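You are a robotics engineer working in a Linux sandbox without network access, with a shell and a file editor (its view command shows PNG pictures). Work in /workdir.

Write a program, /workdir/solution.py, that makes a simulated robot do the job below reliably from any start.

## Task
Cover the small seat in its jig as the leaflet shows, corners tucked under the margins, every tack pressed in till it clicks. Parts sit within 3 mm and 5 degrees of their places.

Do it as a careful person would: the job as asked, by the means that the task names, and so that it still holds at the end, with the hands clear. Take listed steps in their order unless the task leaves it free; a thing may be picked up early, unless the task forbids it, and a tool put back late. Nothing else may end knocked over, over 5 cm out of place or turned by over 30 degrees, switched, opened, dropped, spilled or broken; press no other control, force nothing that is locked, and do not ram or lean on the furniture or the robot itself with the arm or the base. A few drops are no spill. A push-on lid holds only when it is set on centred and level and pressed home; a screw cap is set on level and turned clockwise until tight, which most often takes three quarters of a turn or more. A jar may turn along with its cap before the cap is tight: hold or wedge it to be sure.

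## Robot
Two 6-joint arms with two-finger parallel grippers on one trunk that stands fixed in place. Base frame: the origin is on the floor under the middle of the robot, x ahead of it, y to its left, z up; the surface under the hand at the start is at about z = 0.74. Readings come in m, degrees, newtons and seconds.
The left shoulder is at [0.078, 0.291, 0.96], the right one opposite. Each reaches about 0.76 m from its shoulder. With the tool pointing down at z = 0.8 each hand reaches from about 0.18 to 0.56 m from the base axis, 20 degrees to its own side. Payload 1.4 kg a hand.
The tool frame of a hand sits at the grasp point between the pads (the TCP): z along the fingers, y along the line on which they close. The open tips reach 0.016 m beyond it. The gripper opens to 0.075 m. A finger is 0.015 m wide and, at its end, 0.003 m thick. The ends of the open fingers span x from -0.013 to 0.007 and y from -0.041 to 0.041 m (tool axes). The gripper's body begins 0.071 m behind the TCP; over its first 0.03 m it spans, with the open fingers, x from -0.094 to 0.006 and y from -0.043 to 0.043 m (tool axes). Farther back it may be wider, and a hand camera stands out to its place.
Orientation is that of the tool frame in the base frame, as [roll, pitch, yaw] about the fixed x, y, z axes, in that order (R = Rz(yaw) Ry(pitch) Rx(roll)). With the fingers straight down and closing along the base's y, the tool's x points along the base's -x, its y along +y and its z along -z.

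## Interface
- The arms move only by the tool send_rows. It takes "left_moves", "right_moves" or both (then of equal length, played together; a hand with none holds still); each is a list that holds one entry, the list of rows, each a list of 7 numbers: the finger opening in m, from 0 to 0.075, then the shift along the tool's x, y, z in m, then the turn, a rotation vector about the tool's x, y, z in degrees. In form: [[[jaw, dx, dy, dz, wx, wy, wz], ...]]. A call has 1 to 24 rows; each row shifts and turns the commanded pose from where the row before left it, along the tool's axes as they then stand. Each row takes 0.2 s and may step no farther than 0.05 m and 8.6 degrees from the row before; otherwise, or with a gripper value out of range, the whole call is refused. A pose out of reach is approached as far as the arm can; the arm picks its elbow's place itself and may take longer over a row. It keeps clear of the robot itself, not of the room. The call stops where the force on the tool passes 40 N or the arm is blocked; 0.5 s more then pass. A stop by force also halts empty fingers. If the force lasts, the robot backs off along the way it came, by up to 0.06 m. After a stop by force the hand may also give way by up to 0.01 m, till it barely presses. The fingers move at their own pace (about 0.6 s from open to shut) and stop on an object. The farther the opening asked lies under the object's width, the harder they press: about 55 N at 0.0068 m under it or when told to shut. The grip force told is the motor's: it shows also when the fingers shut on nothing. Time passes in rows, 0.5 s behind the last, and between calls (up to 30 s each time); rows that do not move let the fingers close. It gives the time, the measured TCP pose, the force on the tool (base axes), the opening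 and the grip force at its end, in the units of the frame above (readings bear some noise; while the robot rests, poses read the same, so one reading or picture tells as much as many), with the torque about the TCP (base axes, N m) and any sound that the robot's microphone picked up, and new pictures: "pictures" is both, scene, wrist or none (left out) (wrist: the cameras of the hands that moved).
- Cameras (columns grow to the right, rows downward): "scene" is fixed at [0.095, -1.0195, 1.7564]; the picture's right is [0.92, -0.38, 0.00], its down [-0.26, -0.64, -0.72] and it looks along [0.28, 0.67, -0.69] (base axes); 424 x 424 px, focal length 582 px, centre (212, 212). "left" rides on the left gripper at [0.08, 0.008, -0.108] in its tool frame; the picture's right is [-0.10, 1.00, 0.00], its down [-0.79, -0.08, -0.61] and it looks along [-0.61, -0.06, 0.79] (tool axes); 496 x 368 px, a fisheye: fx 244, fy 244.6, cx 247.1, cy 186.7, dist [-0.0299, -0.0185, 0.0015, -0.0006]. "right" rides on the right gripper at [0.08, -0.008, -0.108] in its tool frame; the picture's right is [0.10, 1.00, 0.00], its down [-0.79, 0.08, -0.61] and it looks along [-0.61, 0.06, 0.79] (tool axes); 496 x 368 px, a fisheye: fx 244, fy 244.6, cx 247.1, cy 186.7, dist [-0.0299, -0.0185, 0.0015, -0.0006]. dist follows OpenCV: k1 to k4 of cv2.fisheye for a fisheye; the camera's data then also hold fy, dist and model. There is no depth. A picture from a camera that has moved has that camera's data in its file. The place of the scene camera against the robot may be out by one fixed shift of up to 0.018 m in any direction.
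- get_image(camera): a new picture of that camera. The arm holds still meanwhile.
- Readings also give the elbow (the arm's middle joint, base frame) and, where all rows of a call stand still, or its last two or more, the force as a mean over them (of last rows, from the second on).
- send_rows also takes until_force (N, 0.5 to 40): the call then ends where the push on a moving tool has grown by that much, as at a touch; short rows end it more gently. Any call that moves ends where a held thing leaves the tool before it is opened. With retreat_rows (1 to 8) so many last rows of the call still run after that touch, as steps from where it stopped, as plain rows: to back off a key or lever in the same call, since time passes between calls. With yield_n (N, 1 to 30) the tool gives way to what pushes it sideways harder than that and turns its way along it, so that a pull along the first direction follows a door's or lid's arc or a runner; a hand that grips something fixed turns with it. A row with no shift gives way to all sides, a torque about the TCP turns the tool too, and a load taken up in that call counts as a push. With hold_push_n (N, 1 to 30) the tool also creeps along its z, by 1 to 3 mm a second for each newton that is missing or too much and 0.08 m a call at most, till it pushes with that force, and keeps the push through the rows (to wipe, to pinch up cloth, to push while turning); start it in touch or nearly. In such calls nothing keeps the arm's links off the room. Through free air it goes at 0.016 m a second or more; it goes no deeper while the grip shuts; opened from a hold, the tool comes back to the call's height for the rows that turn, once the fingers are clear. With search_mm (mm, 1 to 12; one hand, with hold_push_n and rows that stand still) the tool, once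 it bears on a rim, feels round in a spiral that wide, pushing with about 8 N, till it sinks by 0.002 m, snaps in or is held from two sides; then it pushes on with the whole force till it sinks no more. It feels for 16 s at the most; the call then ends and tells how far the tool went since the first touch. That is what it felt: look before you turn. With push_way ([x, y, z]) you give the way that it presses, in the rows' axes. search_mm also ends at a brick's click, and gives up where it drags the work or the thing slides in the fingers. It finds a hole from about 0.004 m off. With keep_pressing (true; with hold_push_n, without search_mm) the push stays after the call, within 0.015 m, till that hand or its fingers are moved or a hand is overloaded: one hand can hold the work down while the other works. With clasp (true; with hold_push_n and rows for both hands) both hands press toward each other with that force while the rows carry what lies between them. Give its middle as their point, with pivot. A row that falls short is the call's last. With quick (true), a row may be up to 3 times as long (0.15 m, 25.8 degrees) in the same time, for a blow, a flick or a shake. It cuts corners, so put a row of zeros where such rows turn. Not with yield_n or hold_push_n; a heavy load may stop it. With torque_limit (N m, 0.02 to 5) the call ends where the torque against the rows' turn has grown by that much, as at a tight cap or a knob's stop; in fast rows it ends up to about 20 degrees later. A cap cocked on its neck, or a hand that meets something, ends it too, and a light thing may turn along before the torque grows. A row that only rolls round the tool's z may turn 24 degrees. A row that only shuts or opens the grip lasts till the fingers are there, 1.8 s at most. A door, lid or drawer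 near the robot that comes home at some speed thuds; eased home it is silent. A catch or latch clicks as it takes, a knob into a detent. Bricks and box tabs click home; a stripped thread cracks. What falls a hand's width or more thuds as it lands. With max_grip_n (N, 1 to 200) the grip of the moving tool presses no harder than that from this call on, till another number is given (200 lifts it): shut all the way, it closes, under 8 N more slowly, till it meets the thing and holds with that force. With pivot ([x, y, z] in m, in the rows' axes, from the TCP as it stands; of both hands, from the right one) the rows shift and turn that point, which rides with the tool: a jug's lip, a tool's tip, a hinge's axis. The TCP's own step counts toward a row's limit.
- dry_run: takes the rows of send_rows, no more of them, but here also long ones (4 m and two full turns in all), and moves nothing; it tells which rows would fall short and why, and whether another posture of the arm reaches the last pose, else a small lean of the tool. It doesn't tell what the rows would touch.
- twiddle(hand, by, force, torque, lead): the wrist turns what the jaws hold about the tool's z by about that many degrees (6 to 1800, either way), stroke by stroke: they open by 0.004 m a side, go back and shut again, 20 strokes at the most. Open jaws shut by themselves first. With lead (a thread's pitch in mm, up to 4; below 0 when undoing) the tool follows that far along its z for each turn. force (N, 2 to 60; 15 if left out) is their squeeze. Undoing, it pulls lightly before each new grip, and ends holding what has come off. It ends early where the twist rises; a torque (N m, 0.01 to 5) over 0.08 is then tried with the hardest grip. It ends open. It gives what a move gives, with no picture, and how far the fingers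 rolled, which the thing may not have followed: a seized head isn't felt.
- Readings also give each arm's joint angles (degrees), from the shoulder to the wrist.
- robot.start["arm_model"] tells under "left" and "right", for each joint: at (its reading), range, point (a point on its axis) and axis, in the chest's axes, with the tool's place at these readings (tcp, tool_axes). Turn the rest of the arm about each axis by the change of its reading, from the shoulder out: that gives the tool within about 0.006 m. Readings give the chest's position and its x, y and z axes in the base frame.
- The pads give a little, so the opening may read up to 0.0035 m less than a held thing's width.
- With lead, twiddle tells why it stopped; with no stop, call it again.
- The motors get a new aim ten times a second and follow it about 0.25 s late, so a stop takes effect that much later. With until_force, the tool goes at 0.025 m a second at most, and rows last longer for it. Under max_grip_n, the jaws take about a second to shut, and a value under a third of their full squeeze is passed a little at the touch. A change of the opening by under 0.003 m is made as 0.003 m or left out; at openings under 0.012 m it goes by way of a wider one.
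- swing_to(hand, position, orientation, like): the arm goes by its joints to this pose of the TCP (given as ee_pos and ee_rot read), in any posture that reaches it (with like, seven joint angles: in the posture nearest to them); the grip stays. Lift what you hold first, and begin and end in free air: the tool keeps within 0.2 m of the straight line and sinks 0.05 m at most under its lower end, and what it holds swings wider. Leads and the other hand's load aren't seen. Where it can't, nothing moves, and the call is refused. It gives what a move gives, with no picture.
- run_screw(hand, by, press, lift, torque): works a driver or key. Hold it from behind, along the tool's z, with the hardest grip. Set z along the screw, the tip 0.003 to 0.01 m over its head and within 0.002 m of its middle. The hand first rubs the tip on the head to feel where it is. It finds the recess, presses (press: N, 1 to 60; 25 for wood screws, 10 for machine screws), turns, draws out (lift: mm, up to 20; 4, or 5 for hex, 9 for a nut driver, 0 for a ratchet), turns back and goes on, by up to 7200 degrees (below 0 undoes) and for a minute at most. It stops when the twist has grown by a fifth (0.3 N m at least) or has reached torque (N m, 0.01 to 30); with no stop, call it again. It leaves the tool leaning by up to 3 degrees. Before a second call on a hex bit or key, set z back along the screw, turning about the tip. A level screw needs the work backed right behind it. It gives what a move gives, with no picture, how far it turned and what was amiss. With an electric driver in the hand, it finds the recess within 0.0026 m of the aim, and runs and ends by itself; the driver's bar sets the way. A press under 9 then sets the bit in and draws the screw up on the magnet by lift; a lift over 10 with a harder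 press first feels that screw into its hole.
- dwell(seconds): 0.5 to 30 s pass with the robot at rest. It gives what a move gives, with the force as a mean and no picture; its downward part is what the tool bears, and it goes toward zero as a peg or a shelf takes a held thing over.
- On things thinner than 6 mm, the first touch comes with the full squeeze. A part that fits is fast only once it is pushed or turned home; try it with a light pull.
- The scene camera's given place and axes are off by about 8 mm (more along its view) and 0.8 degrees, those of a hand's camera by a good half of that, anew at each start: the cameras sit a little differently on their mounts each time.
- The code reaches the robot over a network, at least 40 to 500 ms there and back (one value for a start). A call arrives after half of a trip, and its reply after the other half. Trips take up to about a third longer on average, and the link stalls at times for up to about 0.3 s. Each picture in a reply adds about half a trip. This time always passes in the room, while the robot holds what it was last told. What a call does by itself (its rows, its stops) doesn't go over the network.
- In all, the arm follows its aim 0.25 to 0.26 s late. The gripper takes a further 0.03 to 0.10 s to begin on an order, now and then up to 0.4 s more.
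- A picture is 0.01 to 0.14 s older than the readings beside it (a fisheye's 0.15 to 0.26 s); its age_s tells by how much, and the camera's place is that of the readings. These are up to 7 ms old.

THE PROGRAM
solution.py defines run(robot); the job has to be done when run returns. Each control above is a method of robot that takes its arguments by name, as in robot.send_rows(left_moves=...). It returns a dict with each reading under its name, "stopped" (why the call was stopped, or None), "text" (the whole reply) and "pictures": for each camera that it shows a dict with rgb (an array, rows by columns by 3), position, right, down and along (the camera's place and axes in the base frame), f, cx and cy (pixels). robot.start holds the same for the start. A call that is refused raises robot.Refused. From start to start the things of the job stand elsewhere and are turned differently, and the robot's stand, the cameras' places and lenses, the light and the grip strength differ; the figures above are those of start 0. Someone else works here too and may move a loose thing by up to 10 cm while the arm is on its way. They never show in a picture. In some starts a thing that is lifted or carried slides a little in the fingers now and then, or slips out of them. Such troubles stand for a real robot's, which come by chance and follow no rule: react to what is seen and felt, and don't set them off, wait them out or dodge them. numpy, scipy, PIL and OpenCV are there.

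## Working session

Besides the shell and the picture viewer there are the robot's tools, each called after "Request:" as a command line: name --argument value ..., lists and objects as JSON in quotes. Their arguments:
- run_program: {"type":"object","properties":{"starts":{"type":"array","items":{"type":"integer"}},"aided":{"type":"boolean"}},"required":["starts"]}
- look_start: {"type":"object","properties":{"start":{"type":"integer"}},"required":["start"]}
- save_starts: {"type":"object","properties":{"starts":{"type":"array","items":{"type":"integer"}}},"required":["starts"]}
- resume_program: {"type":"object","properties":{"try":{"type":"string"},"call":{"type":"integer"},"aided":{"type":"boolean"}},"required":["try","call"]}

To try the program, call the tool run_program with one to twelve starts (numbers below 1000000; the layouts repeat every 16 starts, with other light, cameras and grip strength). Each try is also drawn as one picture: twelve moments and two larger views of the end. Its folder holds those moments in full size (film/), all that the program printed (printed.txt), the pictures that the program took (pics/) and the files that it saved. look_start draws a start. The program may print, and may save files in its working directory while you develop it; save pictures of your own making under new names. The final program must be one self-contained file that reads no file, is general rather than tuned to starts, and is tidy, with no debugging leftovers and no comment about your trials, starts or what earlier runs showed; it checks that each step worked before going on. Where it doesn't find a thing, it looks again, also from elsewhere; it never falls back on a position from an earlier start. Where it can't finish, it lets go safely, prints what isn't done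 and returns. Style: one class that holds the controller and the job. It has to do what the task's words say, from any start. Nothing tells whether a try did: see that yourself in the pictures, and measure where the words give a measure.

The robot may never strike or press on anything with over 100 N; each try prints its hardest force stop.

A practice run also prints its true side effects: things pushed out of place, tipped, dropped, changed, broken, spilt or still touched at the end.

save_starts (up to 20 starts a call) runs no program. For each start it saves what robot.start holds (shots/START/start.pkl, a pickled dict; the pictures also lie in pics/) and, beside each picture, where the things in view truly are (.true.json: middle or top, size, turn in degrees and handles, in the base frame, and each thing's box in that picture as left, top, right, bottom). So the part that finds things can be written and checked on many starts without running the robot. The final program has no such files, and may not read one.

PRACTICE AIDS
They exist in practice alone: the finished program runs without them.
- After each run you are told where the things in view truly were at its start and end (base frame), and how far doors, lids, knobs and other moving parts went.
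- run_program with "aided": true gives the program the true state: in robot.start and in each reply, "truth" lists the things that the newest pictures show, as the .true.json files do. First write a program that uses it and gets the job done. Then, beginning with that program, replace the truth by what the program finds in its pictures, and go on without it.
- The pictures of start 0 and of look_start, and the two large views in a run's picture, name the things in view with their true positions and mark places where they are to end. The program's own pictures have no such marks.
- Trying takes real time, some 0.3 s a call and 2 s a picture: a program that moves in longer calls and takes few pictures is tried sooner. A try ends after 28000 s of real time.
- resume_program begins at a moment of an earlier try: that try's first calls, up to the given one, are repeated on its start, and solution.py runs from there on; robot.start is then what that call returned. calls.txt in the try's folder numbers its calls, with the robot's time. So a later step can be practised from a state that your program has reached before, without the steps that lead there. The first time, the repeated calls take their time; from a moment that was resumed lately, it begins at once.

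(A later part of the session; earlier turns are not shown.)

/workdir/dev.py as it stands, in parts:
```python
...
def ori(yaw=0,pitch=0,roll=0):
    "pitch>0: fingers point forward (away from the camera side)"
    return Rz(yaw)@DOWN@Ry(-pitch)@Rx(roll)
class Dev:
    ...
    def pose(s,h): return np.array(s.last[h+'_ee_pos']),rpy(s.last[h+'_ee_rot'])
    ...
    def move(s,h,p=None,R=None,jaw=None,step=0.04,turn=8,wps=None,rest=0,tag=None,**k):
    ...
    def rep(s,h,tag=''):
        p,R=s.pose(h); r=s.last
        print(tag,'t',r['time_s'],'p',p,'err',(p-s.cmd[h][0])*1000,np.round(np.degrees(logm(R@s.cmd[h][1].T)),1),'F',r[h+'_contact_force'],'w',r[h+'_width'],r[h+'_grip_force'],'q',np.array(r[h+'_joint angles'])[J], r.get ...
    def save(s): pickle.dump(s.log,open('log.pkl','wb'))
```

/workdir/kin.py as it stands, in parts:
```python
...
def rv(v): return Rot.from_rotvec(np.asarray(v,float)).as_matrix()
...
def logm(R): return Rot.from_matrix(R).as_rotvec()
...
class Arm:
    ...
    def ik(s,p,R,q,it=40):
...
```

View /workdir/v/a.png

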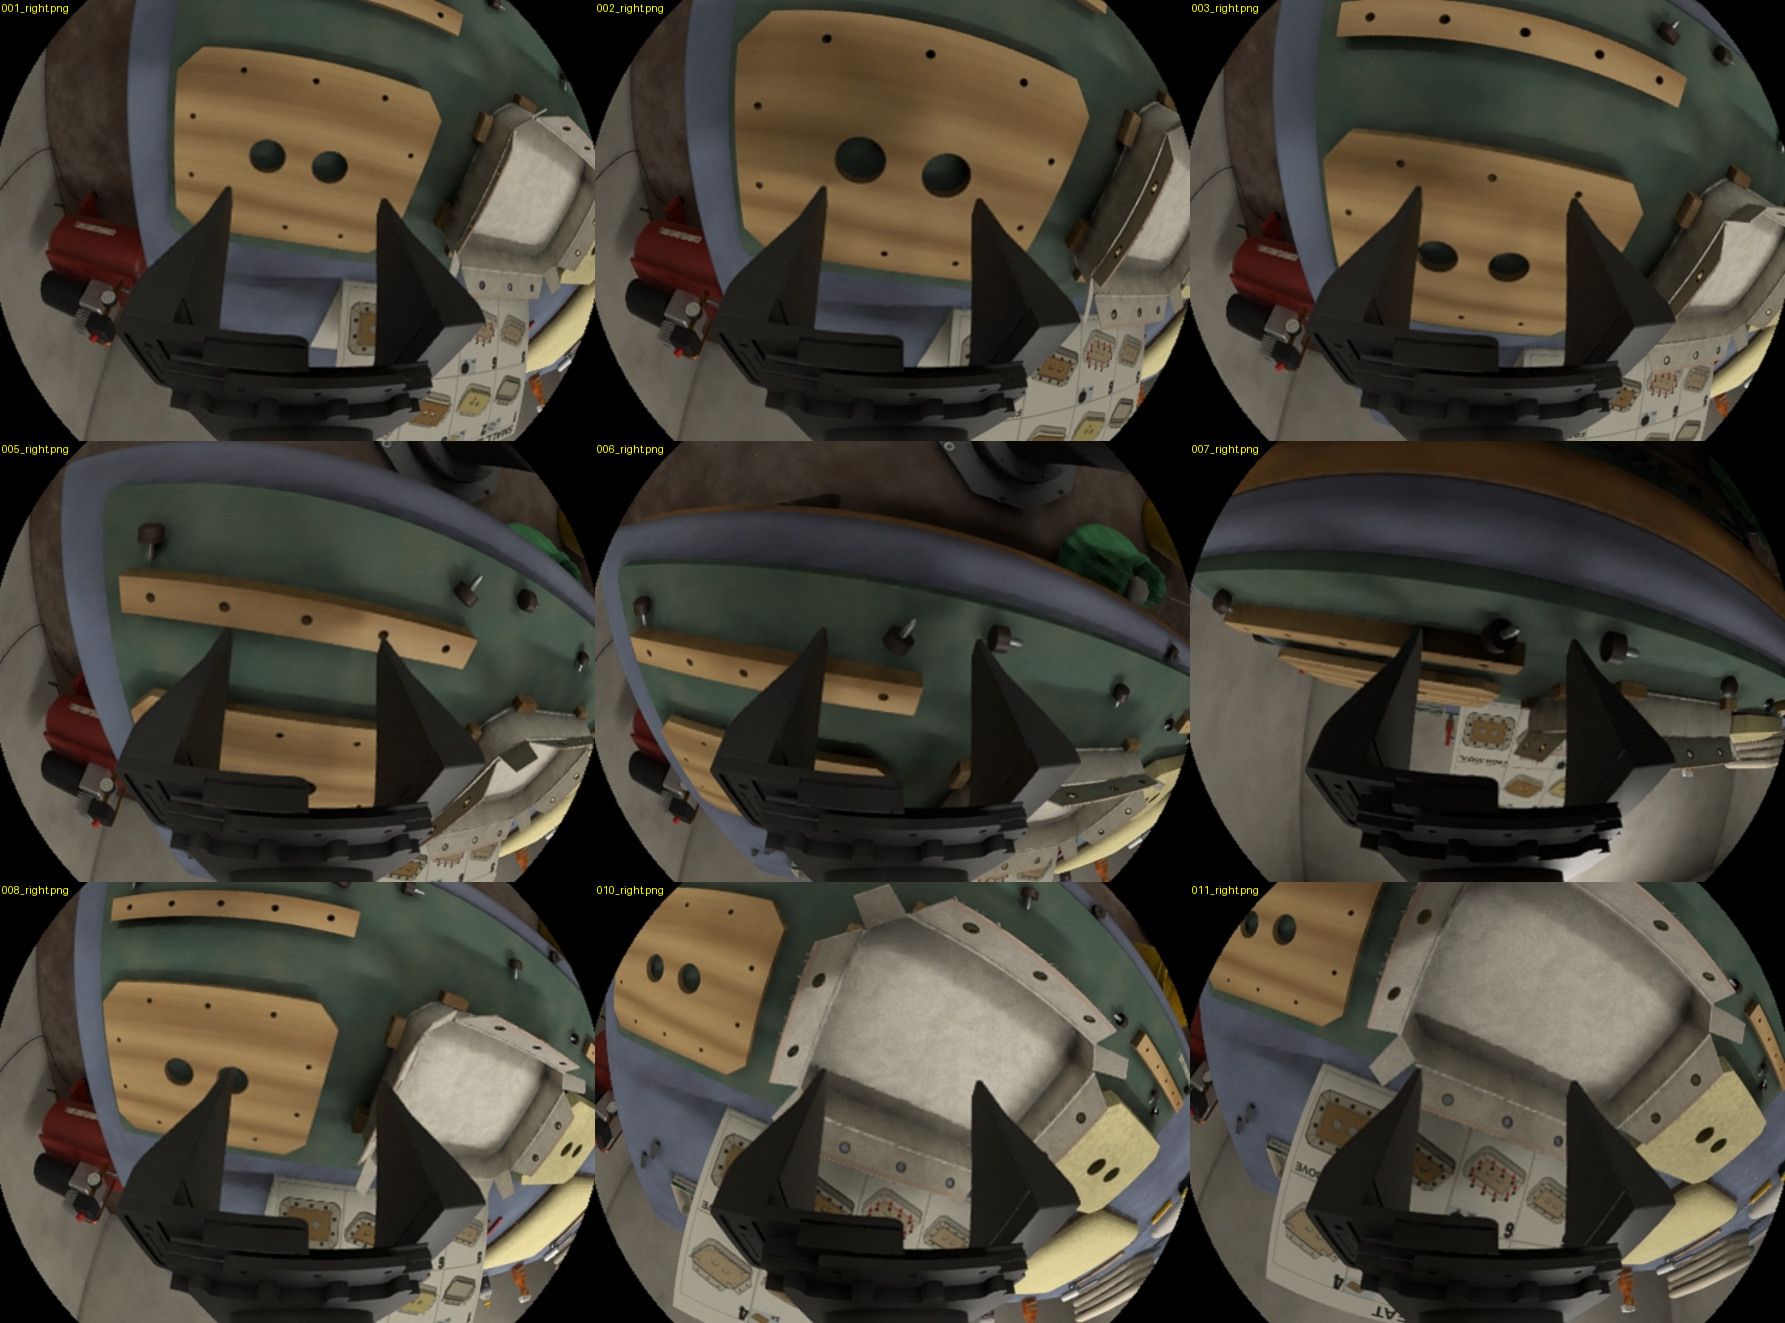

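View /workdir/v/b.png

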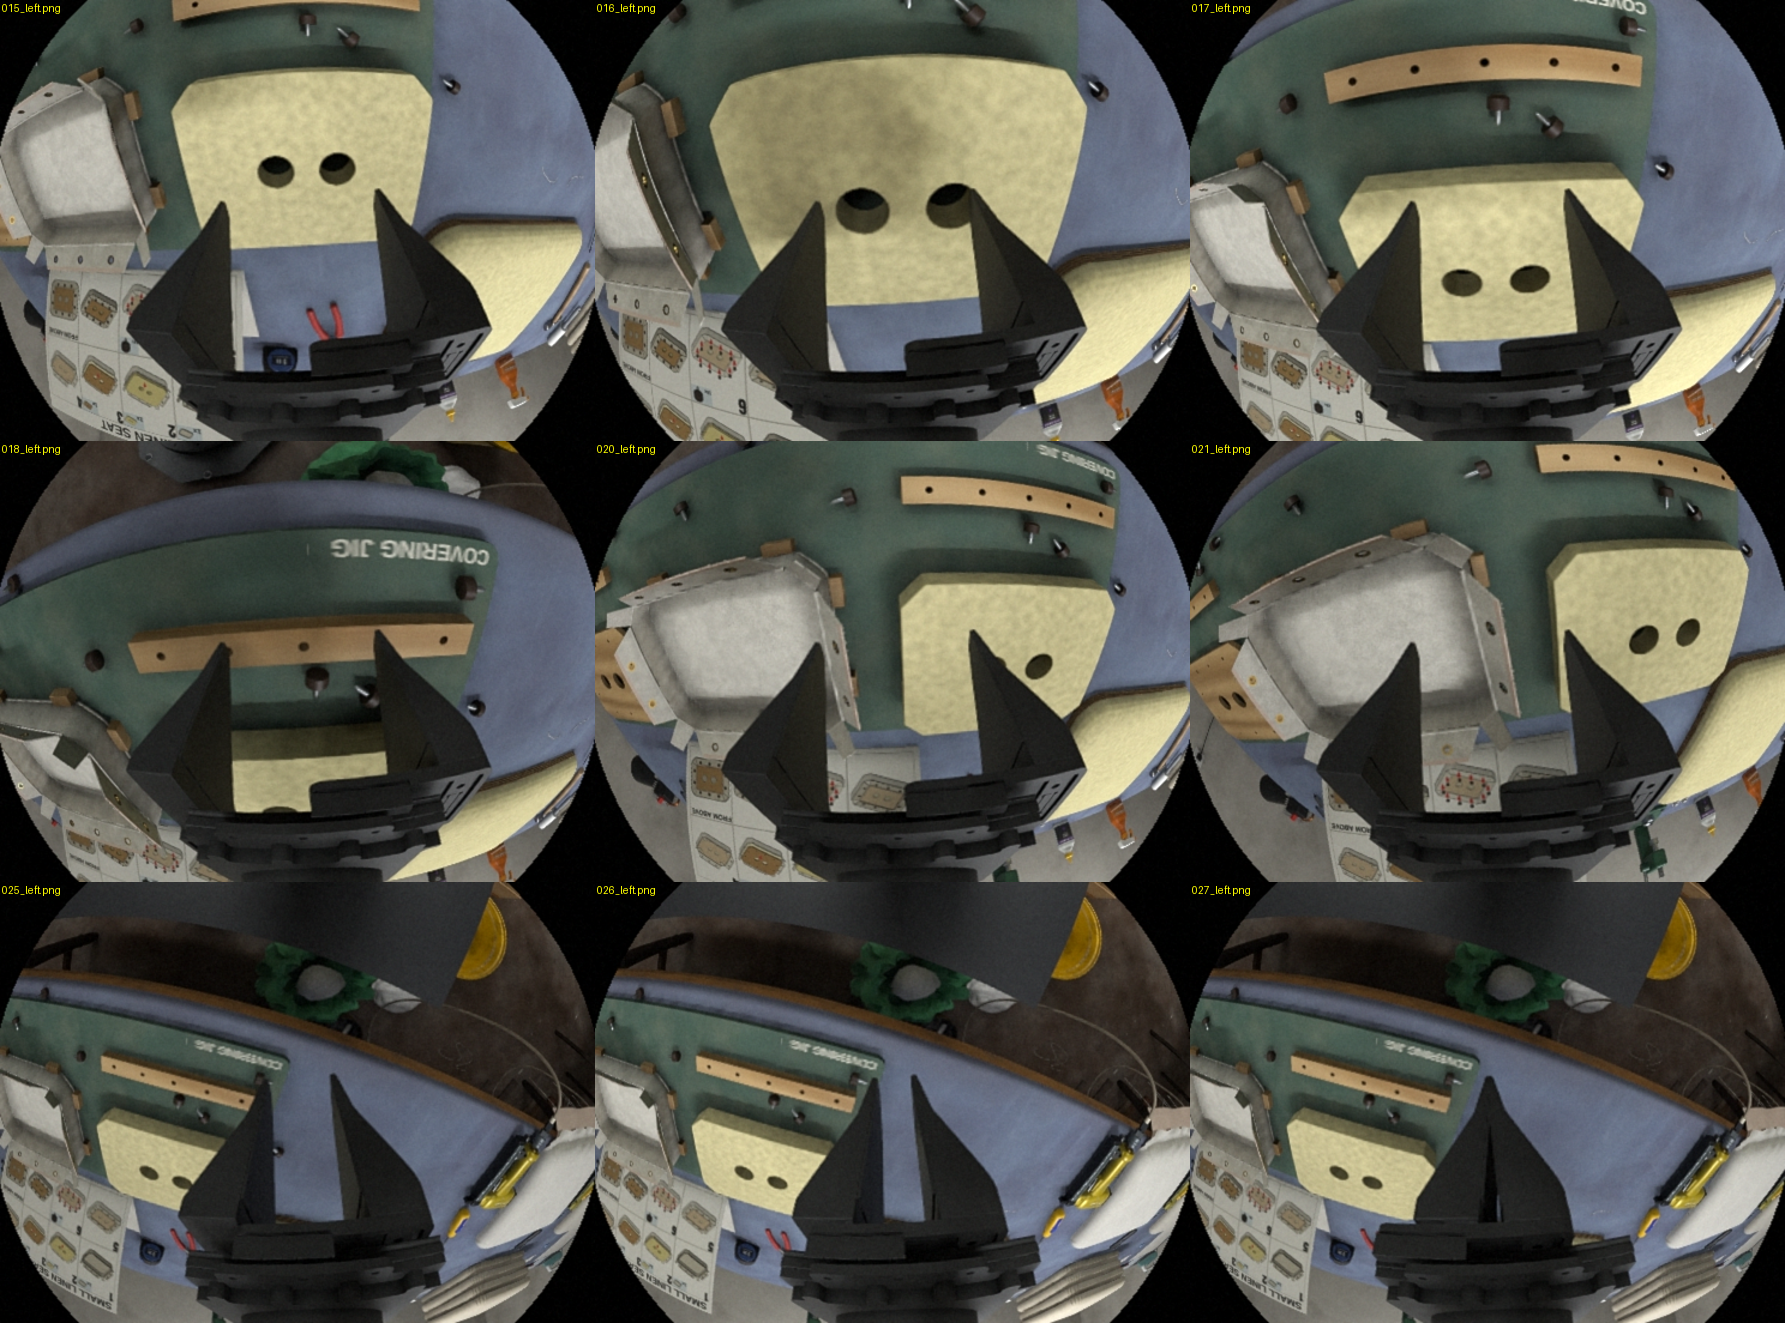

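```bash
cd /workdir; cat > vis.py <<'E'
import numpy as np, cv2
from kin import *
class Cam:
    def __init__(s,pic,p=None,R=None):
        s.rgb=pic.get('rgb'); s.f=pic['f']; s.fy=pic.get('fy',pic['f']); s.c=np.array([pic['cx'],pic['cy']]); s.k=pic.get('dist')
        s.p=np.array(pic['position'],float) if p is None else p
        if R is None:
            R=np.array([pic['right'],pic['down'],pic['along']]).T; u,_,v=np.linalg.svd(R); R=u@v
        s.R=R
    def proj(s,X,p=None,R=None):
        P=(np.asarray(X,float)-(s.p if p is None else p))@(s.R if R is None else R)
        return s.projc(P)
    def projc(s,P):
        if s.k is None: return P[...,:2]/P[...,2:]*s.f+s.c
        r=np.hypot(P[...,0],P[...,1])+1e-12; t=np.arctan2(r,P[...,2]); t2=t*t; k=s.k
        td=t*(1+t2*(k[0]+t2*(k[1]+t2*(k[2]+t2*k[3]))))
        return P[...,:2]*(td/r)[...,None]*[s.f,s.fy]+s.c
    def rayc(s,uv):
        m=(np.asarray(uv,float)-s.c)/[s.f,s.fy]
        if s.k is None:
            d=np.concatenate([m,np.ones(m.shape[:-1]+(1,))],-1); return d/np.linalg.norm(d,axis=-1,keepdims=True)
        td=np.linalg.norm(m,axis=-1)+1e-12; t=td.copy(); k=s.k
        for _ in range(8):
            t2=t*t; t=td/(1+t2*(k[0]+t2*(k[1]+t2*(k[2]+t2*k[3]))))
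        return np.concatenate([m*(np.sin(t)/td)[...,None],np.cos(t)[...,None]],-1)
    def ray(s,uv): return s.rayc(uv)@s.R.T
    def onz(s,uv,z):
        d=s.ray(uv); return s.p+d*((z-s.p[2])/d[...,2])[...,None]
    def ortho(s,x0,x1,y0,y1,z,res):
        "rows: x descending, columns: y descending"
        xs=np.arange(x1,x0,-res); ys=np.arange(y1,y0,-res)
        G=np.stack([*np.meshgrid(xs,ys,indexing='ij'),np.full((len(xs),len(ys)),z)],-1)
        uv=s.proj(G).astype(np.float32)
        return cv2.remap(s.rgb,uv[...,0],uv[...,1],cv2.INTER_CUBIC)
def woodholes(rgb):
    "dark blobs enclosed by wood"
    f=rgb.astype(np.float32); r=f[...,0]
    bg=cv2.morphologyEx(f,cv2.MORPH_CLOSE,cv2.getStructuringElement(cv2.MORPH_ELLIPSE,(17,17)))
    bg=cv2.blur(bg,(5,5))
    wood=(bg[...,0]>1.12*bg[...,1])&(bg[...,1]>1.2*bg[...,2])&(bg[...,0]>45)
    dark=1-r/np.maximum(bg[...,0],1)
    n,lab,st,ce=cv2.connectedComponentsWithStats(((dark>0.3)&wood).astype(np.uint8))
    out=[]
    for i in range(1,n):
        x,y,w,h,a=st[i]
        if a<3 or a>160 or max(w,h)>16 or x<4 or y<4 or x+w>r.shape[1]-4 or y+h>r.shape[0]-4: continue
        sl=np.s_[y-3:y+h+3,x-3:x+w+3]
        m=(lab[sl]==i).astype(np.uint8); m1=cv2.dilate(m,np.ones((3,3))); m2=cv2.dilate(m,np.ones((5,5)))
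        ring=(m2>0)&(m1==0); p=f[sl][ring]
        if np.mean((p[:,0]>1.1*p[:,1])&(p[:,1]>1.15*p[:,2]))<0.95: continue
        b=np.median(p[:,0])
        if p[:,0].min()<0.7*b: continue
        wgt=np.clip(1-r[sl]/b-0.08,0,0.45)*m1
        yy,xx=np.mgrid[sl]
        out.append([(wgt*xx).sum()/wgt.sum(),(wgt*yy).sum()/wgt.sum(),a])
    return np.array(out).reshape(-1,3)
E
python3 - <<'E'
import sys; sys.path.insert(0,'/workdir')
from vis import *
np.set_printoptions(precision=4,suppress=True,linewidth=200)
L=pickle.load(open('/workdir/runs/004_start0/log.pkl','rb'))
for i in [1,2,3,4,14,15]:
    for h,p in L[i][2]['pictures'].items():
        c=Cam(p); H=woodholes(c.rgb); print(i,h); 
        X=c.onz(H[:,:2],0.769)-[0.535,-0.385,0]; print(np.c_[H,X[:,:2]])
st=pickle.load(open('/workdir/shots/6/start.pkl','rb'))
c=Cam(st['pictures']['scene']); H=woodholes(c.rgb); print(c.onz(H[:,:2],0.769))
cv2.imwrite('/workdir/v/a.png',c.ortho(0.2,0.65,-0.52,0.46,0.765,0.0006)[...,::-1])
E
python3 -c "
from PIL import Image
im=Image.open('/workdir/shots/14/pics/000_scene.png').crop((0,0,260,160)); im.point(lambda v:255*(v/255)**0.55).resize((im.width*6,im.height*6),Image.LANCZOS).save('/workdir/v/b.png')"
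```

```text
1 right
[[366.873   12.0294  21.      -0.1601   0.1083]
 [202.8483  58.2174  23.      -0.0801  -0.049 ]
 [263.1667  67.3729  26.      -0.0747   0.0107]
 [320.5958  81.4708  24.      -0.0691   0.0709]
 [160.3931  96.4872  17.      -0.038   -0.0942]
 [341.9423 129.4969  16.      -0.0188   0.1085]
 [159.0532 145.1895  12.       0.0222  -0.1001]
 [237.1344 189.1847  12.       0.0788  -0.0034]
 [283.2701 196.5801  13.       0.0852   0.0576]
 [ 65.9672 215.209    3.       0.1728  -0.3189]]
2 right
[[192.8429  31.9525  48.      -0.0809  -0.0467]
 [279.2774  44.9239  54.      -0.0755   0.013 ]
 [356.9726  68.4987  43.      -0.0701   0.0733]
 [135.2588  87.9898  35.      -0.0389  -0.0917]
 [379.9042 134.3551  25.      -0.02     0.1112]
 [ 44.917  152.1087   5.       0.0217  -0.2224]
 [215.6575 149.5546   6.       0.0124  -0.0263]
 [136.372  154.1881  25.       0.0213  -0.0977]
 [354.1085 189.7611  20.       0.0414   0.1064]
 [189.1629 192.8716   3.       0.0603  -0.0505]
 [240.7295 211.3049  21.       0.0785  -0.0007]
 [ 42.1733 217.3467   3.       0.1343  -0.2944]
 [300.0189 219.5051  17.       0.0847   0.0605]
 [ 60.3402 223.4706   9.       0.1382  -0.2526]
 [379.4164 306.8914   3.       0.3483   0.3204]]
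3 right
[[149.7335  13.8154  50.      -0.1781  -0.0759]
 [211.8984  15.7303  62.      -0.1739  -0.0319]
 [279.0712  26.5767  62.      -0.1698   0.0125]
 [341.0115  45.0121  55.      -0.1657   0.0571]
 [390.9209  66.5122  41.      -0.1616   0.102 ]
 [175.0877 136.1876  39.      -0.0813  -0.0566]
 [251.468  148.0698  41.      -0.0753   0.0038]
 [ 47.6006 167.55     3.      -0.0429  -0.2178]
 [131.6829 176.9273  21.      -0.0386  -0.1023]
 [189.1415 191.2339   6.      -0.0274  -0.0473]
 [ 80.3346 199.5      8.      -0.002   -0.1796]
 [185.5305 221.6291   4.       0.0122  -0.0536]
 [ 44.6716 230.4763   6.       0.0752  -0.2958]
 [ 48.893  231.9459   7.       0.0758  -0.2852]
 [184.5099 230.7609   4.       0.0263  -0.0558]
 [ 58.5681 235.7206  19.       0.0786  -0.2632]
 [ 78.     243.       3.       0.0843  -0.2244]
 [181.4861 256.7222   4.       0.0742  -0.0642]
 [225.4982 264.349   10.       0.0815  -0.011 ]
 [275.1026 270.0358  10.       0.0888   0.0509]]
4 right
[[124.9908 130.1699  46.      -0.1803  -0.084 ]
 [186.6328 138.0096  65.      -0.1759  -0.0398]
 [255.211  148.9089  65.      -0.1715   0.0048]
 [371.2387 172.9949  39.      -0.1626   0.0946]
 [183.5391 240.488    3.      -0.0743  -0.049 ]
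 [232.6322 245.2386  21.      -0.0738  -0.0042]
 [315.4454 247.4157  23.      -0.0756   0.0732]
 [297.1638 252.6132  18.      -0.0672   0.0572]
 [182.1007 255.8348   3.      -0.0499  -0.0529]
 [ 81.4672 258.1168   3.      -0.0065  -0.1973]
 [181.2461 262.4288   7.      -0.0378  -0.0552]
 [181.     273.       4.      -0.0166  -0.058 ]]
14 left
[[244.9566  51.6369  50.      -0.1684   0.6092]
 [302.9212  51.4784  48.      -0.1663   0.6535]
 [354.3728  55.899   39.      -0.1643   0.6972]
 [186.9247  57.503   48.      -0.1705   0.5644]
 [135.0646  67.5406  42.      -0.1726   0.519 ]]
15 left
[[343.1966 150.8376   6.      -0.1815   0.6708]
 [349.7387 150.5298   5.      -0.1815   0.6759]
 [362.6207 150.069    7.      -0.1814   0.6864]
 [327.1666 151.       4.      -0.1821   0.6587]
 [369.4088 165.8498  37.      -0.1674   0.6948]
 [252.7162 171.235   55.      -0.17     0.6062]
 [133.6335 179.1978  37.      -0.173    0.5143]]
[[ 0.5756 -0.2814  0.769 ]
 [ 0.5759 -0.3423  0.769 ]
 [ 0.5762 -0.4032  0.769 ]
 [ 0.5284 -0.24    0.769 ]
 [ 0.5295 -0.4449  0.769 ]
 [ 0.4984 -0.3133  0.769 ]
 [ 0.4987 -0.372   0.769 ]
 [ 0.4679 -0.241   0.769 ]
 [ 0.4211 -0.2818  0.769 ]
 [ 0.4217 -0.3429  0.769 ]
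 [ 0.3228  0.3648  0.769 ]
 [ 0.323   0.3195  0.769 ]
 [ 0.3231  0.2742  0.769 ]
 [ 0.3257 -0.2517  0.769 ]
 [ 0.3259 -0.2967  0.769 ]
 [ 0.3261 -0.3421  0.769 ]
 [ 0.3263 -0.3879  0.769 ]
 [ 0.3267 -0.4337  0.769 ]
 [-0.1817  0.4543  0.769 ]]
```

View /workdir/v/b.png

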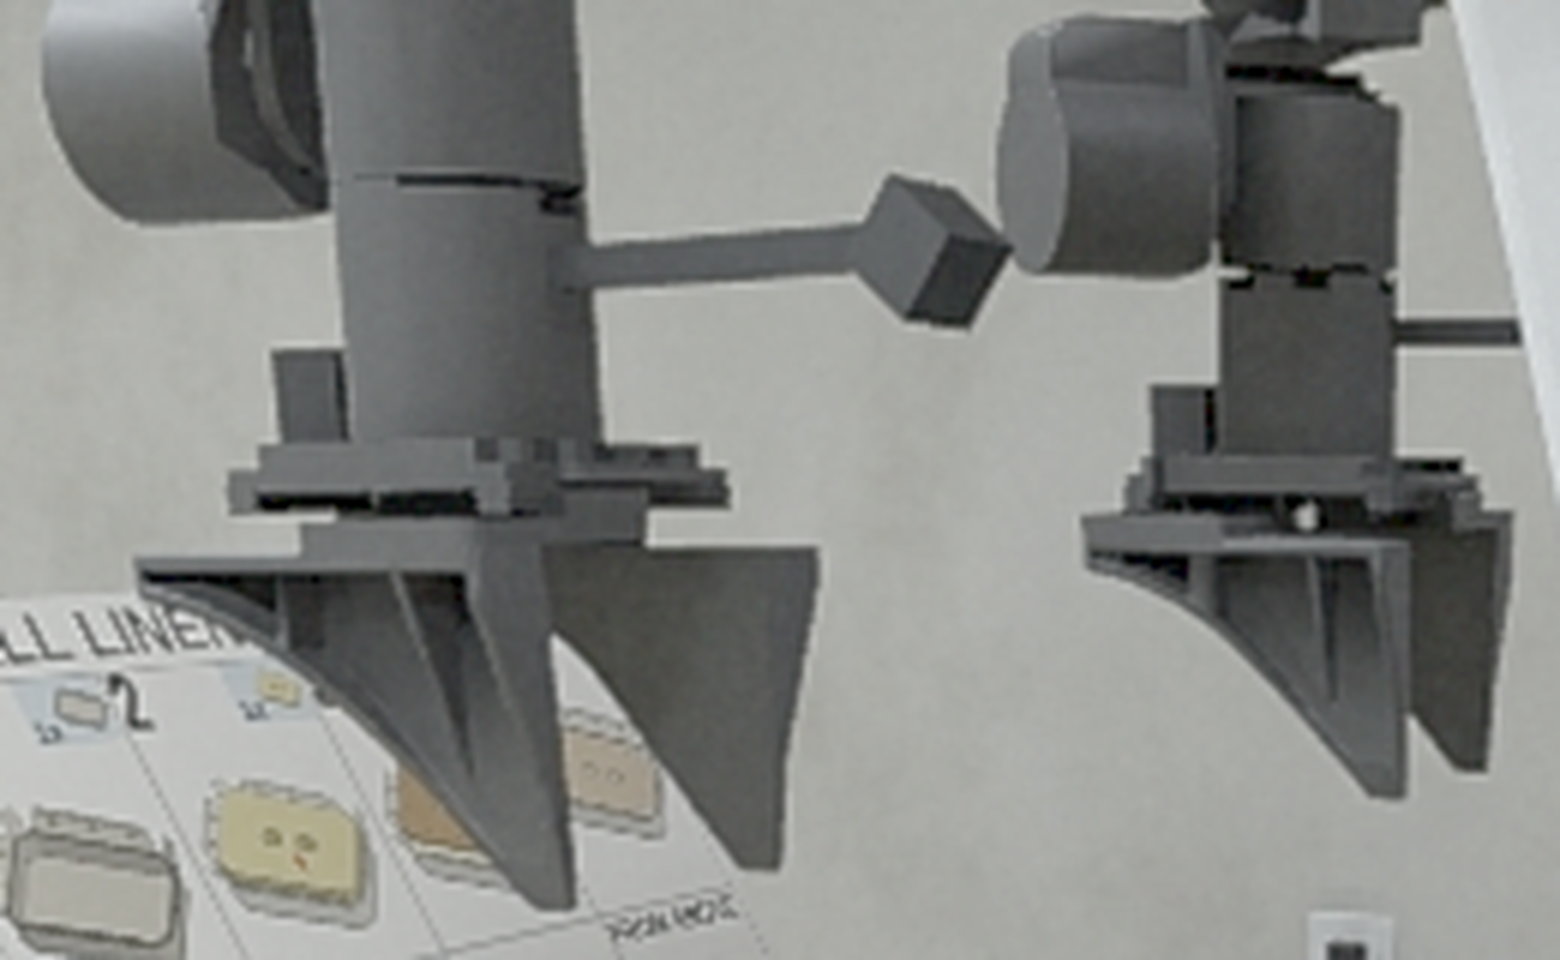

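```bash
cd /workdir; cat >> dev.py <<'E'
    def arm(s,h):
        if not hasattr(s,'arms'):
            st=s.r.start if 'arm_model' in s.r.start else pickle.load(open('/workdir/shots/0/start.pkl','rb'))
            s.arms={k:Arm(st,k) for k in ['left','right']}
        return s.arms[h]
    def q(s,h): return np.array(s.last[h+'_joint angles'])[J]
    def feasible(s,h,p,R,margin=2):
        a=s.arm(h); q=s.q(h); p0,R0=s.cmd[h]; v=logm(R0.T@R)
        for t in np.linspace(0,1,8)[1:]:
            q,e=a.ik(p0+t*(np.array(p)-p0),R0@rv(v*t),q)
            if e>1e-3 or (q<a.rng[:,0]+margin).any() or (q>a.rng[:,1]-margin).any(): return False
        return True
    def resync(s,h):
        p,R=s.pose(h)
        if np.linalg.norm(p-s.cmd[h][0])>0.008 or np.linalg.norm(logm(R.T@s.cmd[h][1]))>0.03:
            print('resync'); s.cmd[h]=p,R
E
cat > solution.py <<'E'
import sys; sys.path.insert(0,'/workdir')
from dev import *
def run(robot):
    d=Dev(robot); rng=np.random.default_rng(1)
    ply=[t for t in d.truth if 'ply' in t['name']][0]['centre']
    try:
        h='right'; n=0
        d.move('left',(0.3,0.35,0.98),ori())
        d.move(h,(0.35,ply[1],0.95),ori(),jaw=0.016)
        while n<45:
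            p=np.array([rng.uniform(0.3,0.6),ply[1]+rng.uniform(-0.15,0.2),rng.uniform(0.86,0.95)])
            R=ori(rng.uniform(-100,100),rng.uniform(-25,25),rng.uniform(-20,20))
            cp=p+R@[0.08,0,-0.108]; v=R.T@(np.array(ply)-[0.05,0,0]-cp); v/=np.linalg.norm(v)
            if v@[-0.35,0,0.93]<0.93 or not d.feasible(h,p,R): continue
            d.move(h,p,R,rest=1,pictures='wrist'); d.rep(h); d.resync(h); n+=1
    finally: d.save()
E
```

```text
(no output)
```

Request:
run_program --starts '[0,7]' --aided true

```text
start 0: the program ran to its end; ended at 124 s after 47 calls; force stops 0; side effects: none; picture: runs/005_start0/film.png
truly, at the start (base frame, m): firm foam slab middle [0.535, 0.225, 0.775], turned -90.0 degrees; drilled seat ply middle [0.535, -0.385, 0.765], turned -90.0 degrees; press tack middle [0.369, 0.065, 0.76], turned 102.0 degrees; press tack middle [0.4, 0.233, 0.76], turned 176.0 degrees; press tack middle [0.331, 0.334, 0.76], turned -90.0 degrees; press tack middle [0.453, 0.385, 0.748], turned 67.0 degrees; press tack middle [0.41, 0.267, 0.76], turned 49.0 degrees; press tack middle [0.34, -0.099, 0.76], turned -162.0 degrees; press tack middle [0.287, -0.024, 0.751], turned 170.0 degrees; press tack middle [0.334, -0.478, 0.76], turned 177.0 degrees; press tack middle [0.323, -0.291, 0.76], turned -22.0 degrees; press tack middle [0.315, -0.232, 0.76], turned -87.0 degrees; front linen margin middle [0.403, -0.08, 0.812], turned to -35.1 degrees (shut -60.0, open 93.0); front right linen corner middle [0.418, -0.197, 0.811], turned to -35.1 degrees (shut -60.0, open 93.0); front left linen corner middle [0.418, 0.037, 0.811], turned to -35.1 degrees (shut -60.0, open 93.0); right linen margin middle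 [0.51, -0.211, 0.812], turned to -35.1 degrees (shut -60.0, open 93.0)
truly, at the end (base frame, m): firm foam slab middle [0.535, 0.225, 0.775], turned -90.0 degrees; drilled seat ply middle [0.535, -0.385, 0.765], turned -90.0 degrees; press tack middle [0.369, 0.065, 0.76], turned 102.0 degrees; press tack middle [0.4, 0.233, 0.76], turned 176.0 degrees; press tack middle [0.331, 0.334, 0.76], turned -90.0 degrees; press tack middle [0.453, 0.385, 0.748], turned 67.0 degrees; press tack middle [0.41, 0.267, 0.76], turned 49.0 degrees; press tack middle [0.34, -0.099, 0.76], turned -162.0 degrees; press tack middle [0.287, -0.024, 0.751], turned 170.0 degrees; press tack middle [0.334, -0.478, 0.76], turned 177.0 degrees; press tack middle [0.323, -0.291, 0.76], turned -22.0 degrees; press tack middle [0.315, -0.232, 0.76], turned -87.0 degrees; front right linen corner middle [0.418, -0.197, 0.811], turned to -35.1 degrees (shut -60.0, open 93.0); right linen margin middle [0.51, -0.211, 0.812], turned to -35.1 degrees (shut -60.0, open 93.0); front linen margin middle [0.403, -0.08, 0.812], turned to -35.1 degrees (shut -60.0, open 93.0); back right linen corner middle [0.602, -0.197, 0.811], turned to -35.1 degrees (shut -60.0, open 93.0)
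truly, parts that move: front linen margin turns from -60 (shut) to 93 (open) degrees: -35.1 at the start, -35.1 to -35.1 on the way, -35.1 at the end; front right linen corner turns from -60 (shut) to 93 (open) degrees: -35.1 at the start, -35.1 to -35.1 on the way, -35.1 at the end; front left linen corner turns from -60 (shut) to 93 (open) degrees: -35.1 at the start, -35.1 to -35.1 on the way, -35.1 at the end; right linen margin turns from -60 (shut) to 93 (open) degrees: -35.1 at the start, -35.1 to -35.1 on the way, -35.1 at the end; back right linen corner turns from -60 (shut) to 93 (open) degrees: -35.1 at the start, -35.1 to -35.1 on the way, -35.1 at the end; left linen margin turns from -60 (shut) to 93 (open) degrees: -35.1 at the start, -35.1 to -35.1 on the way, -35.1 at the end; back linen margin turns from -60 (shut) to 93 (open) degrees: -35.1 at the start, -35.1 to -35.1 on the way, -35.1 at the end
-0.3451  0.9036] err [-1.4347 -0.9288  1.8692] [-0.3 -0.1 -0.1] F [4.4, -0.4, 0.0] w 0.0157 0.0 q [-9.4 44.8 59.3 67.1 79.3 -2.5]  
 t 81.6 p [ 0.3812 -0.5168  0.9137] err [-1.348  -0.2367 -2.2881] [-0.1  0.3  0. ] F [0.8, -1.0, 0.4] w 0.0157 0.2 q [-37.1  17.1  99.9  47.4  70.2 -59.2]  
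 t 84.3 p [ 0.4055 -0.2368  0.8898] err [-2.8708  1.0277 -1.2207] [-0.2 -0.2  0.2] F [-1.0, 0.1, -0.1] w 0.0157 0.0 q [  8.    4.5 123.   27.6  97.4  54.6]  
 t 86.4 p [ 0.4372 -0.2547  0.918 ] err [-1.1754  0.6702 -1.0336] [-0.5 -0.   0.1] F [-0.7, 0.6, 0.0] w 0.0157 0.1 q [  0.2  13.1 105.6  48.7  90.1  92. ]  
 t 88.2 p [ 0.4624 -0.4051  0.929 ] err [-0.8659 -0.8454  1.4786] [-0.5 -0.5 -0.3] F [-2.1, 1.0, -1.5] w 0.0157 0.0 q [-22.   40.7  62.2  78.2  83.5  52. ]  
 t 90.2 p [ 0.3994 -0.3651  0.8771] err [-1.4982  0.1003 -0.9181] [ 0.1  0.2 -0.3] F [1.7, -0.3, 0.0] w 0.0157 0.0 q [ -3.8  24.7  98.6  55.5 115.4  46.3]  
 t 92.3 p [ 0.4214 -0.3541  0.8944] err [-1.7561 -0.9287  0.5127] [-0.2 -0.3 -0.1] F [-1.5, -0.4, -0.8] w 0.0157 0.1 q [ -3.1  23.9  95.1  52.  101.9   0.2]  
 t 95.6 p [ 0.445  -0.3779  0.8752] err [-0.5011  0.19    1.9468] [-0.5 -0.2  0.2] F [2.7, -0.5, 0.6] w 0.0157 0.0 q [-11.9  46.4  64.3  83.4 103.4  77.7]  
 t 100.0 p [ 0.4717 -0.3074  0.8955] err [-1.5978 -0.8683 -1.4656] [-0.4  0.2 -0.2] F [1.3, -0.5, 0.3] w 0.0157 0.0 q [  8.4  27.5  92.1  46.9 103.6 -41.7]  
 t 104.5 p [ 0.4485 -0.3309  0.9067] err [-1.0036 -0.0513 -1.3833] [-0.1  0.1  0.4] F [-3.0, 0.4, -1.2] w 0.0157 0.1 q [ -1.   15.7 104.1  47.  112.9  89.1]  
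 t 108.0 p [ 0.4655 -0.2973  0.9319] err [-0.5368 -1.2267  1.1324] [-0.2 -0.5 -0.1] F [1.2, 0.3, 1.1] w 0.0157 0.1 q [  6.   32.7  73.5  65.8 103.1  -2.4]  
 t 111.3 p [ 0.4914 -0.3007  0.935 ] err [-1.6585  0.9054 -1.8647] [-0.2  0.3  0.5] F [1.3, 0.2, 0.1] w 0.0157 0.1 q [-6.9 20.7 92.9 47.9 87.2 78.2]  
 t 113.1 p [ 0.4064 -0.3606  0.89  ] err [-0.9704  1.1583  1.0873] [-0.1  0.   0.1] F [-0.5, 1.3, -0.3] w 0.0157 0.0 q [-13.7  30.6  86.5  68.1  93.9  51.9]  
 t 114.8 p [ 0.4622 -0.3979  0.9209] err [-3.7315  0.792   1.7095] [-0.3 -0.1  0.1] F [-0.1, -0.8, 0.7] w 0.0157 0.0 q [-23.8  31.3  80.6  58.5  72.5  33. ]  
 t 119.1 p [ 0.4974 -0.4756  0.8773] err [-0.6917  1.5413  3.0069] [-0.2 -0.1  0.2] F [-0.2, 0.0, 0.3] w 0.0157 0.0 q [ -24.9   42.3   69.5   65.3   67.3 -104.2]  
 t 124.0 p [ 0.3673 -0.3702  0.8904] err [-1.284   0.5183 -0.7578] [-0.1  0.2  0.2] F [-0.8, 0.6, 0.1] w 0.0157 0.0 q [-29.8  14.4 114.5  46.8  68.7  49.4]

start 7: the program ran to its end; ended at 129 s after 47 calls; force stops 0; side effects: none; picture: runs/005_start7/film.png
truly, at the start (base frame, m): firm foam slab middle [0.485, 0.225, 0.775], turned -90.0 degrees; drilled seat ply middle [0.485, -0.385, 0.765], turned -90.0 degrees; press tack middle [0.356, 0.146, 0.76], turned -36.0 degrees; press tack middle [0.265, 0.057, 0.76], turned 25.0 degrees; press tack middle [0.266, 0.225, 0.76], turned 48.0 degrees; press tack middle [0.273, 0.17, 0.76], turned 120.0 degrees; press tack middle [0.34, 0.339, 0.76], turned 131.0 degrees; press tack middle [0.344, -0.267, 0.76], turned 158.0 degrees; press tack middle [0.242, -0.425, 0.748], turned 121.0 degrees; press tack middle [0.306, -0.059, 0.76], turned -79.0 degrees; press tack middle [0.271, -0.177, 0.76], turned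 -7.0 degrees; press tack middle [0.343, -0.358, 0.76], turned -152.0 degrees; front left linen corner middle [0.368, 0.037, 0.811], turned to -35.1 degrees (shut -60.0, open 93.0); left linen margin middle [0.46, 0.051, 0.812], turned to -35.1 degrees (shut -60.0, open 93.0); front right linen corner middle [0.368, -0.197, 0.811], turned to -35.1 degrees (shut -60.0, open 93.0); right linen margin middle [0.46, -0.211, 0.812], turned to -35.1 degrees (shut -60.0, open 93.0)
truly, at the end (base frame, m): firm foam slab middle [0.485, 0.225, 0.775], turned -90.0 degrees; drilled seat ply middle [0.485, -0.385, 0.765], turned -90.0 degrees; press tack middle [0.356, 0.146, 0.76], turned -36.0 degrees; press tack middle [0.265, 0.057, 0.76], turned 25.0 degrees; press tack middle [0.266, 0.225, 0.76], turned 48.0 degrees; press tack middle [0.273, 0.17, 0.76], turned 120.0 degrees; press tack middle [0.34, 0.339, 0.76], turned 131.0 degrees; press tack middle [0.344, -0.267, 0.76], turned 158.0 degrees; press tack middle [0.242, -0.425, 0.748], turned 121.0 degrees; press tack middle [0.306, -0.059, 0.76], turned -79.0 degrees; press tack middle [0.271, -0.177, 0.76], turned -7.0 degrees; press tack middle [0.343, -0.358, 0.76], turned -152.0 degrees; right linen margin middle [0.46, -0.211, 0.812], turned to -35.1 degrees (shut -60.0, open 93.0); front right linen corner middle [0.368, -0.197, 0.811], turned to -35.1 degrees (shut -60.0, open 93.0); back right linen corner middle [0.552, -0.197, 0.811], turned to -35.1 degrees (shut -60.0, open 93.0); front linen margin middle [0.353, -0.08, 0.812], turned to -35.1 degrees (shut -60.0, open 93.0)
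truly, parts that move: front left linen corner turns from -60 (shut) to 93 (open) degrees: -35.1 at the start, -35.1 to -35.1 on the way, -35.1 at the end; left linen margin turns from -60 (shut) to 93 (open) degrees: -35.1 at the start, -35.1 to -35.1 on the way, -35.1 at the end; front right linen corner turns from -60 (shut) to 93 (open) degrees: -35.1 at the start, -35.1 to -35.1 on the way, -35.1 at the end; right linen margin turns from -60 (shut) to 93 (open) degrees: -35.1 at the start, -35.1 to -35.1 on the way, -35.1 at the end; front linen margin turns from -60 (shut) to 93 (open) degrees: -35.1 at the start, -35.1 to -35.1 on the way, -35.1 at the end; back right linen corner turns from -60 (shut) to 93 (open) degrees: -35.1 at the start, -35.1 to -35.1 on the way, -35.1 at the end; back linen margin turns from -60 (shut) to 93 (open) degrees: -35.1 at the start, -35.1 to -35.1 on the way, -35.1 at the end
-0.3541  0.9303] err [-0.4818 -0.0084  0.5618] [ 0.  -0.4  0. ] F [-0.5, -0.6, 0.1] w 0.0165 0.0 q [-11.   23.3  86.9  71.6  71.6 -70. ]  
 t 83.2 p [ 0.4425 -0.2127  0.885 ] err [-0.9623 -0.0098  2.1868] [ 0.2 -0.4 -0.1] F [-2.4, -0.7, 0.7] w 0.0165 0.2 q [ 18.4  39.8  73.3  76.3 117.4  78.9]  
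 t 86.2 p [ 0.3965 -0.3217  0.8828] err [-0.3383  0.9004  0.1073] [-0.  -0.5 -0.2] F [-0.4, 0.5, 0.1] w 0.0165 0.1 q [ -7.4  17.  106.9  45.7  77.6 -18.5]  
 t 89.4 p [ 0.515  -0.363   0.9222] err [0.3797 0.1536 1.4804] [ 0.4 -0.6 -0.4] F [-0.6, -0.1, 1.1] w 0.0165 0.1 q [  2.   50.   49.5  84.8 102.6 -84.7]  
 t 92.3 p [ 0.3827 -0.5145  0.9142] err [ 0.152   2.0633 -1.7881] [0.1 0.  0.3] F [-0.8, 1.3, 0.0] w 0.0165 0.0 q [-36.8  17.1  99.9  47.3  69.9 -59. ]  
 t 96.3 p [ 0.4381 -0.2548  0.9194] err [-0.2754  0.5702  0.3664] [ 0.3 -0.3  0.2] F [-0.6, -0.1, -0.4] w 0.0165 0.1 q [ -0.2  13.  105.6  48.4  89.1  91.6]  
 t 98.0 p [ 0.462  -0.4045  0.9284] err [-1.2659 -0.2454  0.8786] [-0.2 -0.4  0. ] F [-2.7, 1.9, 0.7] w 0.0165 0.1 q [-22.   40.7  62.4  78.2  83.2  51.7]  
 t 102.6 p [ 0.3319 -0.4769  0.9216] err [-0.3985  1.2262 -1.0515] [ 0.1 -0.1 -0.1] F [2.9, -1.2, 0.4] w 0.0165 0.2 q [-29.    9.4 106.9  61.   82.9 -93.8]  
 t 106.6 p [ 0.4002 -0.3656  0.8807] err [-0.6982 -0.3997  2.6819] [ 0.3 -0.3 -0.1] F [-1.5, 0.1, 1.5] w 0.0165 0.0 q [ -3.9  24.1  98.5  55.6 115.2  46.1]  
 t 110.5 p [ 0.3463 -0.3789  0.8981] err [-0.314   1.6271  0.3138] [ 0.1 -0.2 -0.3] F [-0.7, 0.4, 0.6] w 0.0165 0.0 q [-12.1  11.5 109.8  60.4  81.3 -77.8]  
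 t 113.5 p [ 0.4216 -0.3526  0.896 ] err [-1.5561  0.5713  2.1127] [ 0.3 -0.3 -0. ] F [-1.6, -0.3, -0.6] w 0.0165 0.0 q [ -3.2  23.8  94.8  52.4 101.4   0.2]  
 t 116.6 p [ 0.4453 -0.377   0.8752] err [-0.2011  1.09    1.9468] [-0.  -0.4  0.1] F [3.4, -0.4, 0.2] w 0.0165 0.1 q [-12.   46.4  64.4  83.2 102.8  77.6]  
 t 118.6 p [ 0.4508 -0.3294  0.9086] err [1.2964 1.4487 0.5167] [ 0.5  0.1 -0.3] F [1.3, 0.4, 0.8] w 0.0165 0.0 q [ -1.   16.2 102.9  48.1 112.4  90. ]  
 t 122.1 p [ 0.4658 -0.2968  0.9333] err [-0.2368 -0.7267  2.5324] [ 0.2 -0.5 -0.3] F [0.4, 0.0, 0.5] w 0.0165 0.0 q [  5.8  32.7  73.2  66.2 102.7  -2.3]  
 t 124.7 p [ 0.3947 -0.373   0.8927] err [-1.5005  0.2724  1.0261] [-0.1 -0.3 -0.1] F [-0.5, 0.2, -0.5] w 0.0165 0.1 q [-15.5  32.6  83.5  76.1  69.7 -70. ]  
 t 128.8 p [ 0.4063 -0.3624  0.8914] err [-1.0704 -0.6417  2.4873] [ 0.3 -0.2 -0. ] F [-2.6, 1.3, -1.5] w 0.0165 0.0 q [-14.2  30.5  86.4  68.2  93.5  51.6]
```

```bash
cd /workdir; cat > cal1.py <<'E'
import sys; sys.path.insert(0,'/workdir')
from vis import *
from scipy.optimize import least_squares
np.set_printoptions(precision=3,suppress=True,linewidth=200)
def model(g,c):
    a,b,e,f,rx,sp,rz,ry=g
    P=[(sx*a,k*b,0.769) for sx in(-1,1) for k in(-1,0,1)]+[(sx*e,sy*f,0.769) for sx in(-1,1) for sy in (-1,1)]+[(rx,ry+k*sp,rz) for k in range(-2,3)]
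    return np.array(P)+[c[0],c[1],0]
g0=np.array([0.077,0.06,0.03,0.102,-0.17,0.045,0.767,0])
def match(cam,H,M,p,R):
    uv=cam.proj(M,p,R)
    best=None
    # coarse search about yaw and shift
    X=cam.onz(H[:,:2],0.769)[:,:2]
    for a in np.radians(np.arange(-8,9,1.)):
        Ra=rv([0,0,a])[:2,:2]; c=M[:,:2].mean(0); Mm=(M[:,:2]-c)@Ra.T+c
        D=(X[:,None]-Mm[None]).reshape(-1,2); Dd=D[np.linalg.norm(D,axis=1)<0.03]
        for d in Dd:
            e=np.linalg.norm(X[:,None]-Mm[None]-d,axis=2); sc=np.clip(1-e.min(0)/0.005,0,1).sum()
            if best is None or sc>best[0]: best=(sc,e)
    e=best[1]; return [(j,e[:,j].argmin()) for j in range(len(M)) if e[:,j].min()<0.005]
def load(run):
    L=pickle.load(open(f'/workdir/runs/{run}/log.pkl','rb'))
    ply=[t for t in L[0][2]['truth'] if 'ply' in t['name']][0]['centre']
    V=[];qp=None
    for n,k,r in L[1:]:
        q=np.array(r['right_joint angles'])[J]
        if 'right' in r['pictures']:
            cam=Cam(r['pictures']['right']);H=woodholes(cam.rgb);m=match(cam,H,model(g0,ply),cam.p,cam.R)
            if len(m)>=8: V.append(dict(cam=cam,idx=[a for a,b in m],uv=H[[b for a,b in m],:2],q=q,dq=q-qp,p=np.array(r['right_ee_pos']),R=rpy(r['right_ee_rot'])))
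        qp=q
    return L,ply,V
if __name__=='__main__':
  for run in sys.argv[1:]:
    L,ply,V=load(run)
    def res(x):
        g=x[:8].copy(); g[1]=0.06; M=model(g,ply); out=[[x[1]-0.06]]
        for i,v in enumerate(V):
            y=x[12+6*i:18+6*i]; c=v['cam']
            uv=c.proj(M[v['idx']],c.p+y[:3],rv(y[3:])@c.R)
            uv=(uv-c.c)*(1+x[8:10])+c.c+x[10:12]
            out.append((uv-v['uv']).ravel())
        return np.concatenate(out)
    x=np.r_[g0,np.zeros(4+6*len(V))]
    s=least_squares(res,x,loss='soft_l1',f_scale=0.3,x_scale='jac')
    print(run,len(V),'geom',s.x[:8]*1000,'intr',s.x[8:12]*[100,100,1,1],'rms',np.median(np.abs(s.fun))*1.48)
    Y=s.x[12:].reshape(-1,6)
    for v,y in list(zip(V,Y))[:12]:
        print(len(v['idx']),v['q'],y[:3]*1000,np.degrees(y[3:]))
    pickle.dump((ply,V,s.x,L[0][2]),open(f'/workdir/v/cal_{run}.pkl','wb'))
E
time python3 cal1.py 005_start0 005_start7
```

```text
005_start0 34 geom [  75.892   60.      29.994  100.996 -170.024   44.985  766.803    0.111] intr [0.194 0.064 0.794 0.631] rms 0.054530748390377255
10 [-20.9  24.1  91.2  47.   89.  -75.2] [15.305  1.041  4.235] [-1.856  1.421  4.904]
13 [-13.9  49.1  45.3  82.1  99.5 -16.3] [  5.622 -10.889   3.052] [-0.101  1.859  5.144]
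12 [ -36.3   24.    84.1   79.2   72.7 -109.9] [18.334  3.881 -1.435] [-1.037 -0.962  5.373]
9 [-37.   36.7  69.3  80.3  72.3 -83.4] [16.223 -3.712 -4.347] [-0.507 -0.838  5.495]
11 [-30.2  57.3  42.4  81.7  77.7  68.8] [-14.89    4.15   -3.802] [-0.025 -0.676  5.182]
9 [ -4.9   1.4 131.   30.8 100.4 -75.7] [15.367  2.66   5.614] [-2.295  1.773  4.185]
11 [-14.   14.9 116.1  27.9  76.5 -12.4] [ 3.782 -9.882 -1.274] [-2.465  0.214  4.809]
12 [-5.2 26.1 88.8 68.3 93.1 -5.3] [  4.377 -11.793   0.616] [-0.226  0.821  5.291]
13 [ -16.6   37.7   72.4   68.5   82.1 -105.9] [17.238  9.806  0.999] [-1.231  0.072  5.387]
12 [-26.   15.4  96.6  51.8  79.8  40.5] [-12.207  -4.737  -5.695] [-1.262  0.322  4.912]
12 [-26.8  26.7  90.8  68.6  80.2  41.3] [-13.695  -2.947  -3.57 ] [ 0.172 -1.106  5.48 ]
9 [-18.9  24.   87.5  60.1  94.4  17.1] [ -7.03  -10.257   0.215] [-0.313  1.27   5.071]
005_start7 41 geom [  75.891   60.      29.983  101.003 -170.142   45.025  766.952    0.127] intr [ 0.074 -0.03   0.782  0.042] rms 0.06628108415451493
10 [ -36.3   23.4   85.    78.7   72.8 -109.9] [ 2.646  0.09  -1.649] [0.141 1.158 0.809]
11 [-37.   36.4  69.9  80.   72.3 -83.8] [ 1.094  0.881 -1.53 ] [0.353 1.077 0.817]
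13 [ 15.2  12.  106.7  65.6 106.6 -76.8] [ 3.469 -2.213  4.286] [-0.818  0.508  0.683]
13 [ -4.6   1.1 130.9  31.3 100.6 -75.6] [-0.121  0.813  1.473] [-0.682  1.256  0.382]
13 [-5.3 25.7 89.3 68.1 93.2 -5.2] [-0.259  1.213  3.332] [-0.328  1.115  0.501]
13 [ -16.4   37.6   72.5   68.5   82.1 -105.7] [1.595 0.157 0.23 ] [-0.534  0.961  0.551]
10 [-22.1  24.2  92.6  63.5  91.6 -26.7] [0.114 3.418 2.732] [0.146 1.456 0.712]
12 [  7.   32.9  82.7  71.9  95.  -89.5] [ 3.795 -1.799  3.463] [-0.954  0.697  0.523]
13 [-25.9  16.   95.6  52.5  79.2  40.1] [0.746 7.013 0.738] [0.212 1.591 0.404]
13 [-27.   27.3  89.9  69.1  80.   41. ] [2.407 6.217 2.458] [0.077 0.893 0.962]
9 [-23.   21.2 105.5  59.   76.1 -35.2] [-0.81   0.84   2.483] [-0.091  1.105  0.565]
12 [-18.7  23.3  87.5  60.   94.3  16.7] [-0.614  4.227  2.253] [0.177 1.612 0.251]/workdir/vis.py:55: RuntimeWarning: invalid value encountered in scalar divide
  out.append([(wgt*xx).sum()/wgt.sum(),(wgt*yy).sum()/wgt.sum(),a])

real	0m19.851s
user	0m26.335s
sys	0m0.423s
```

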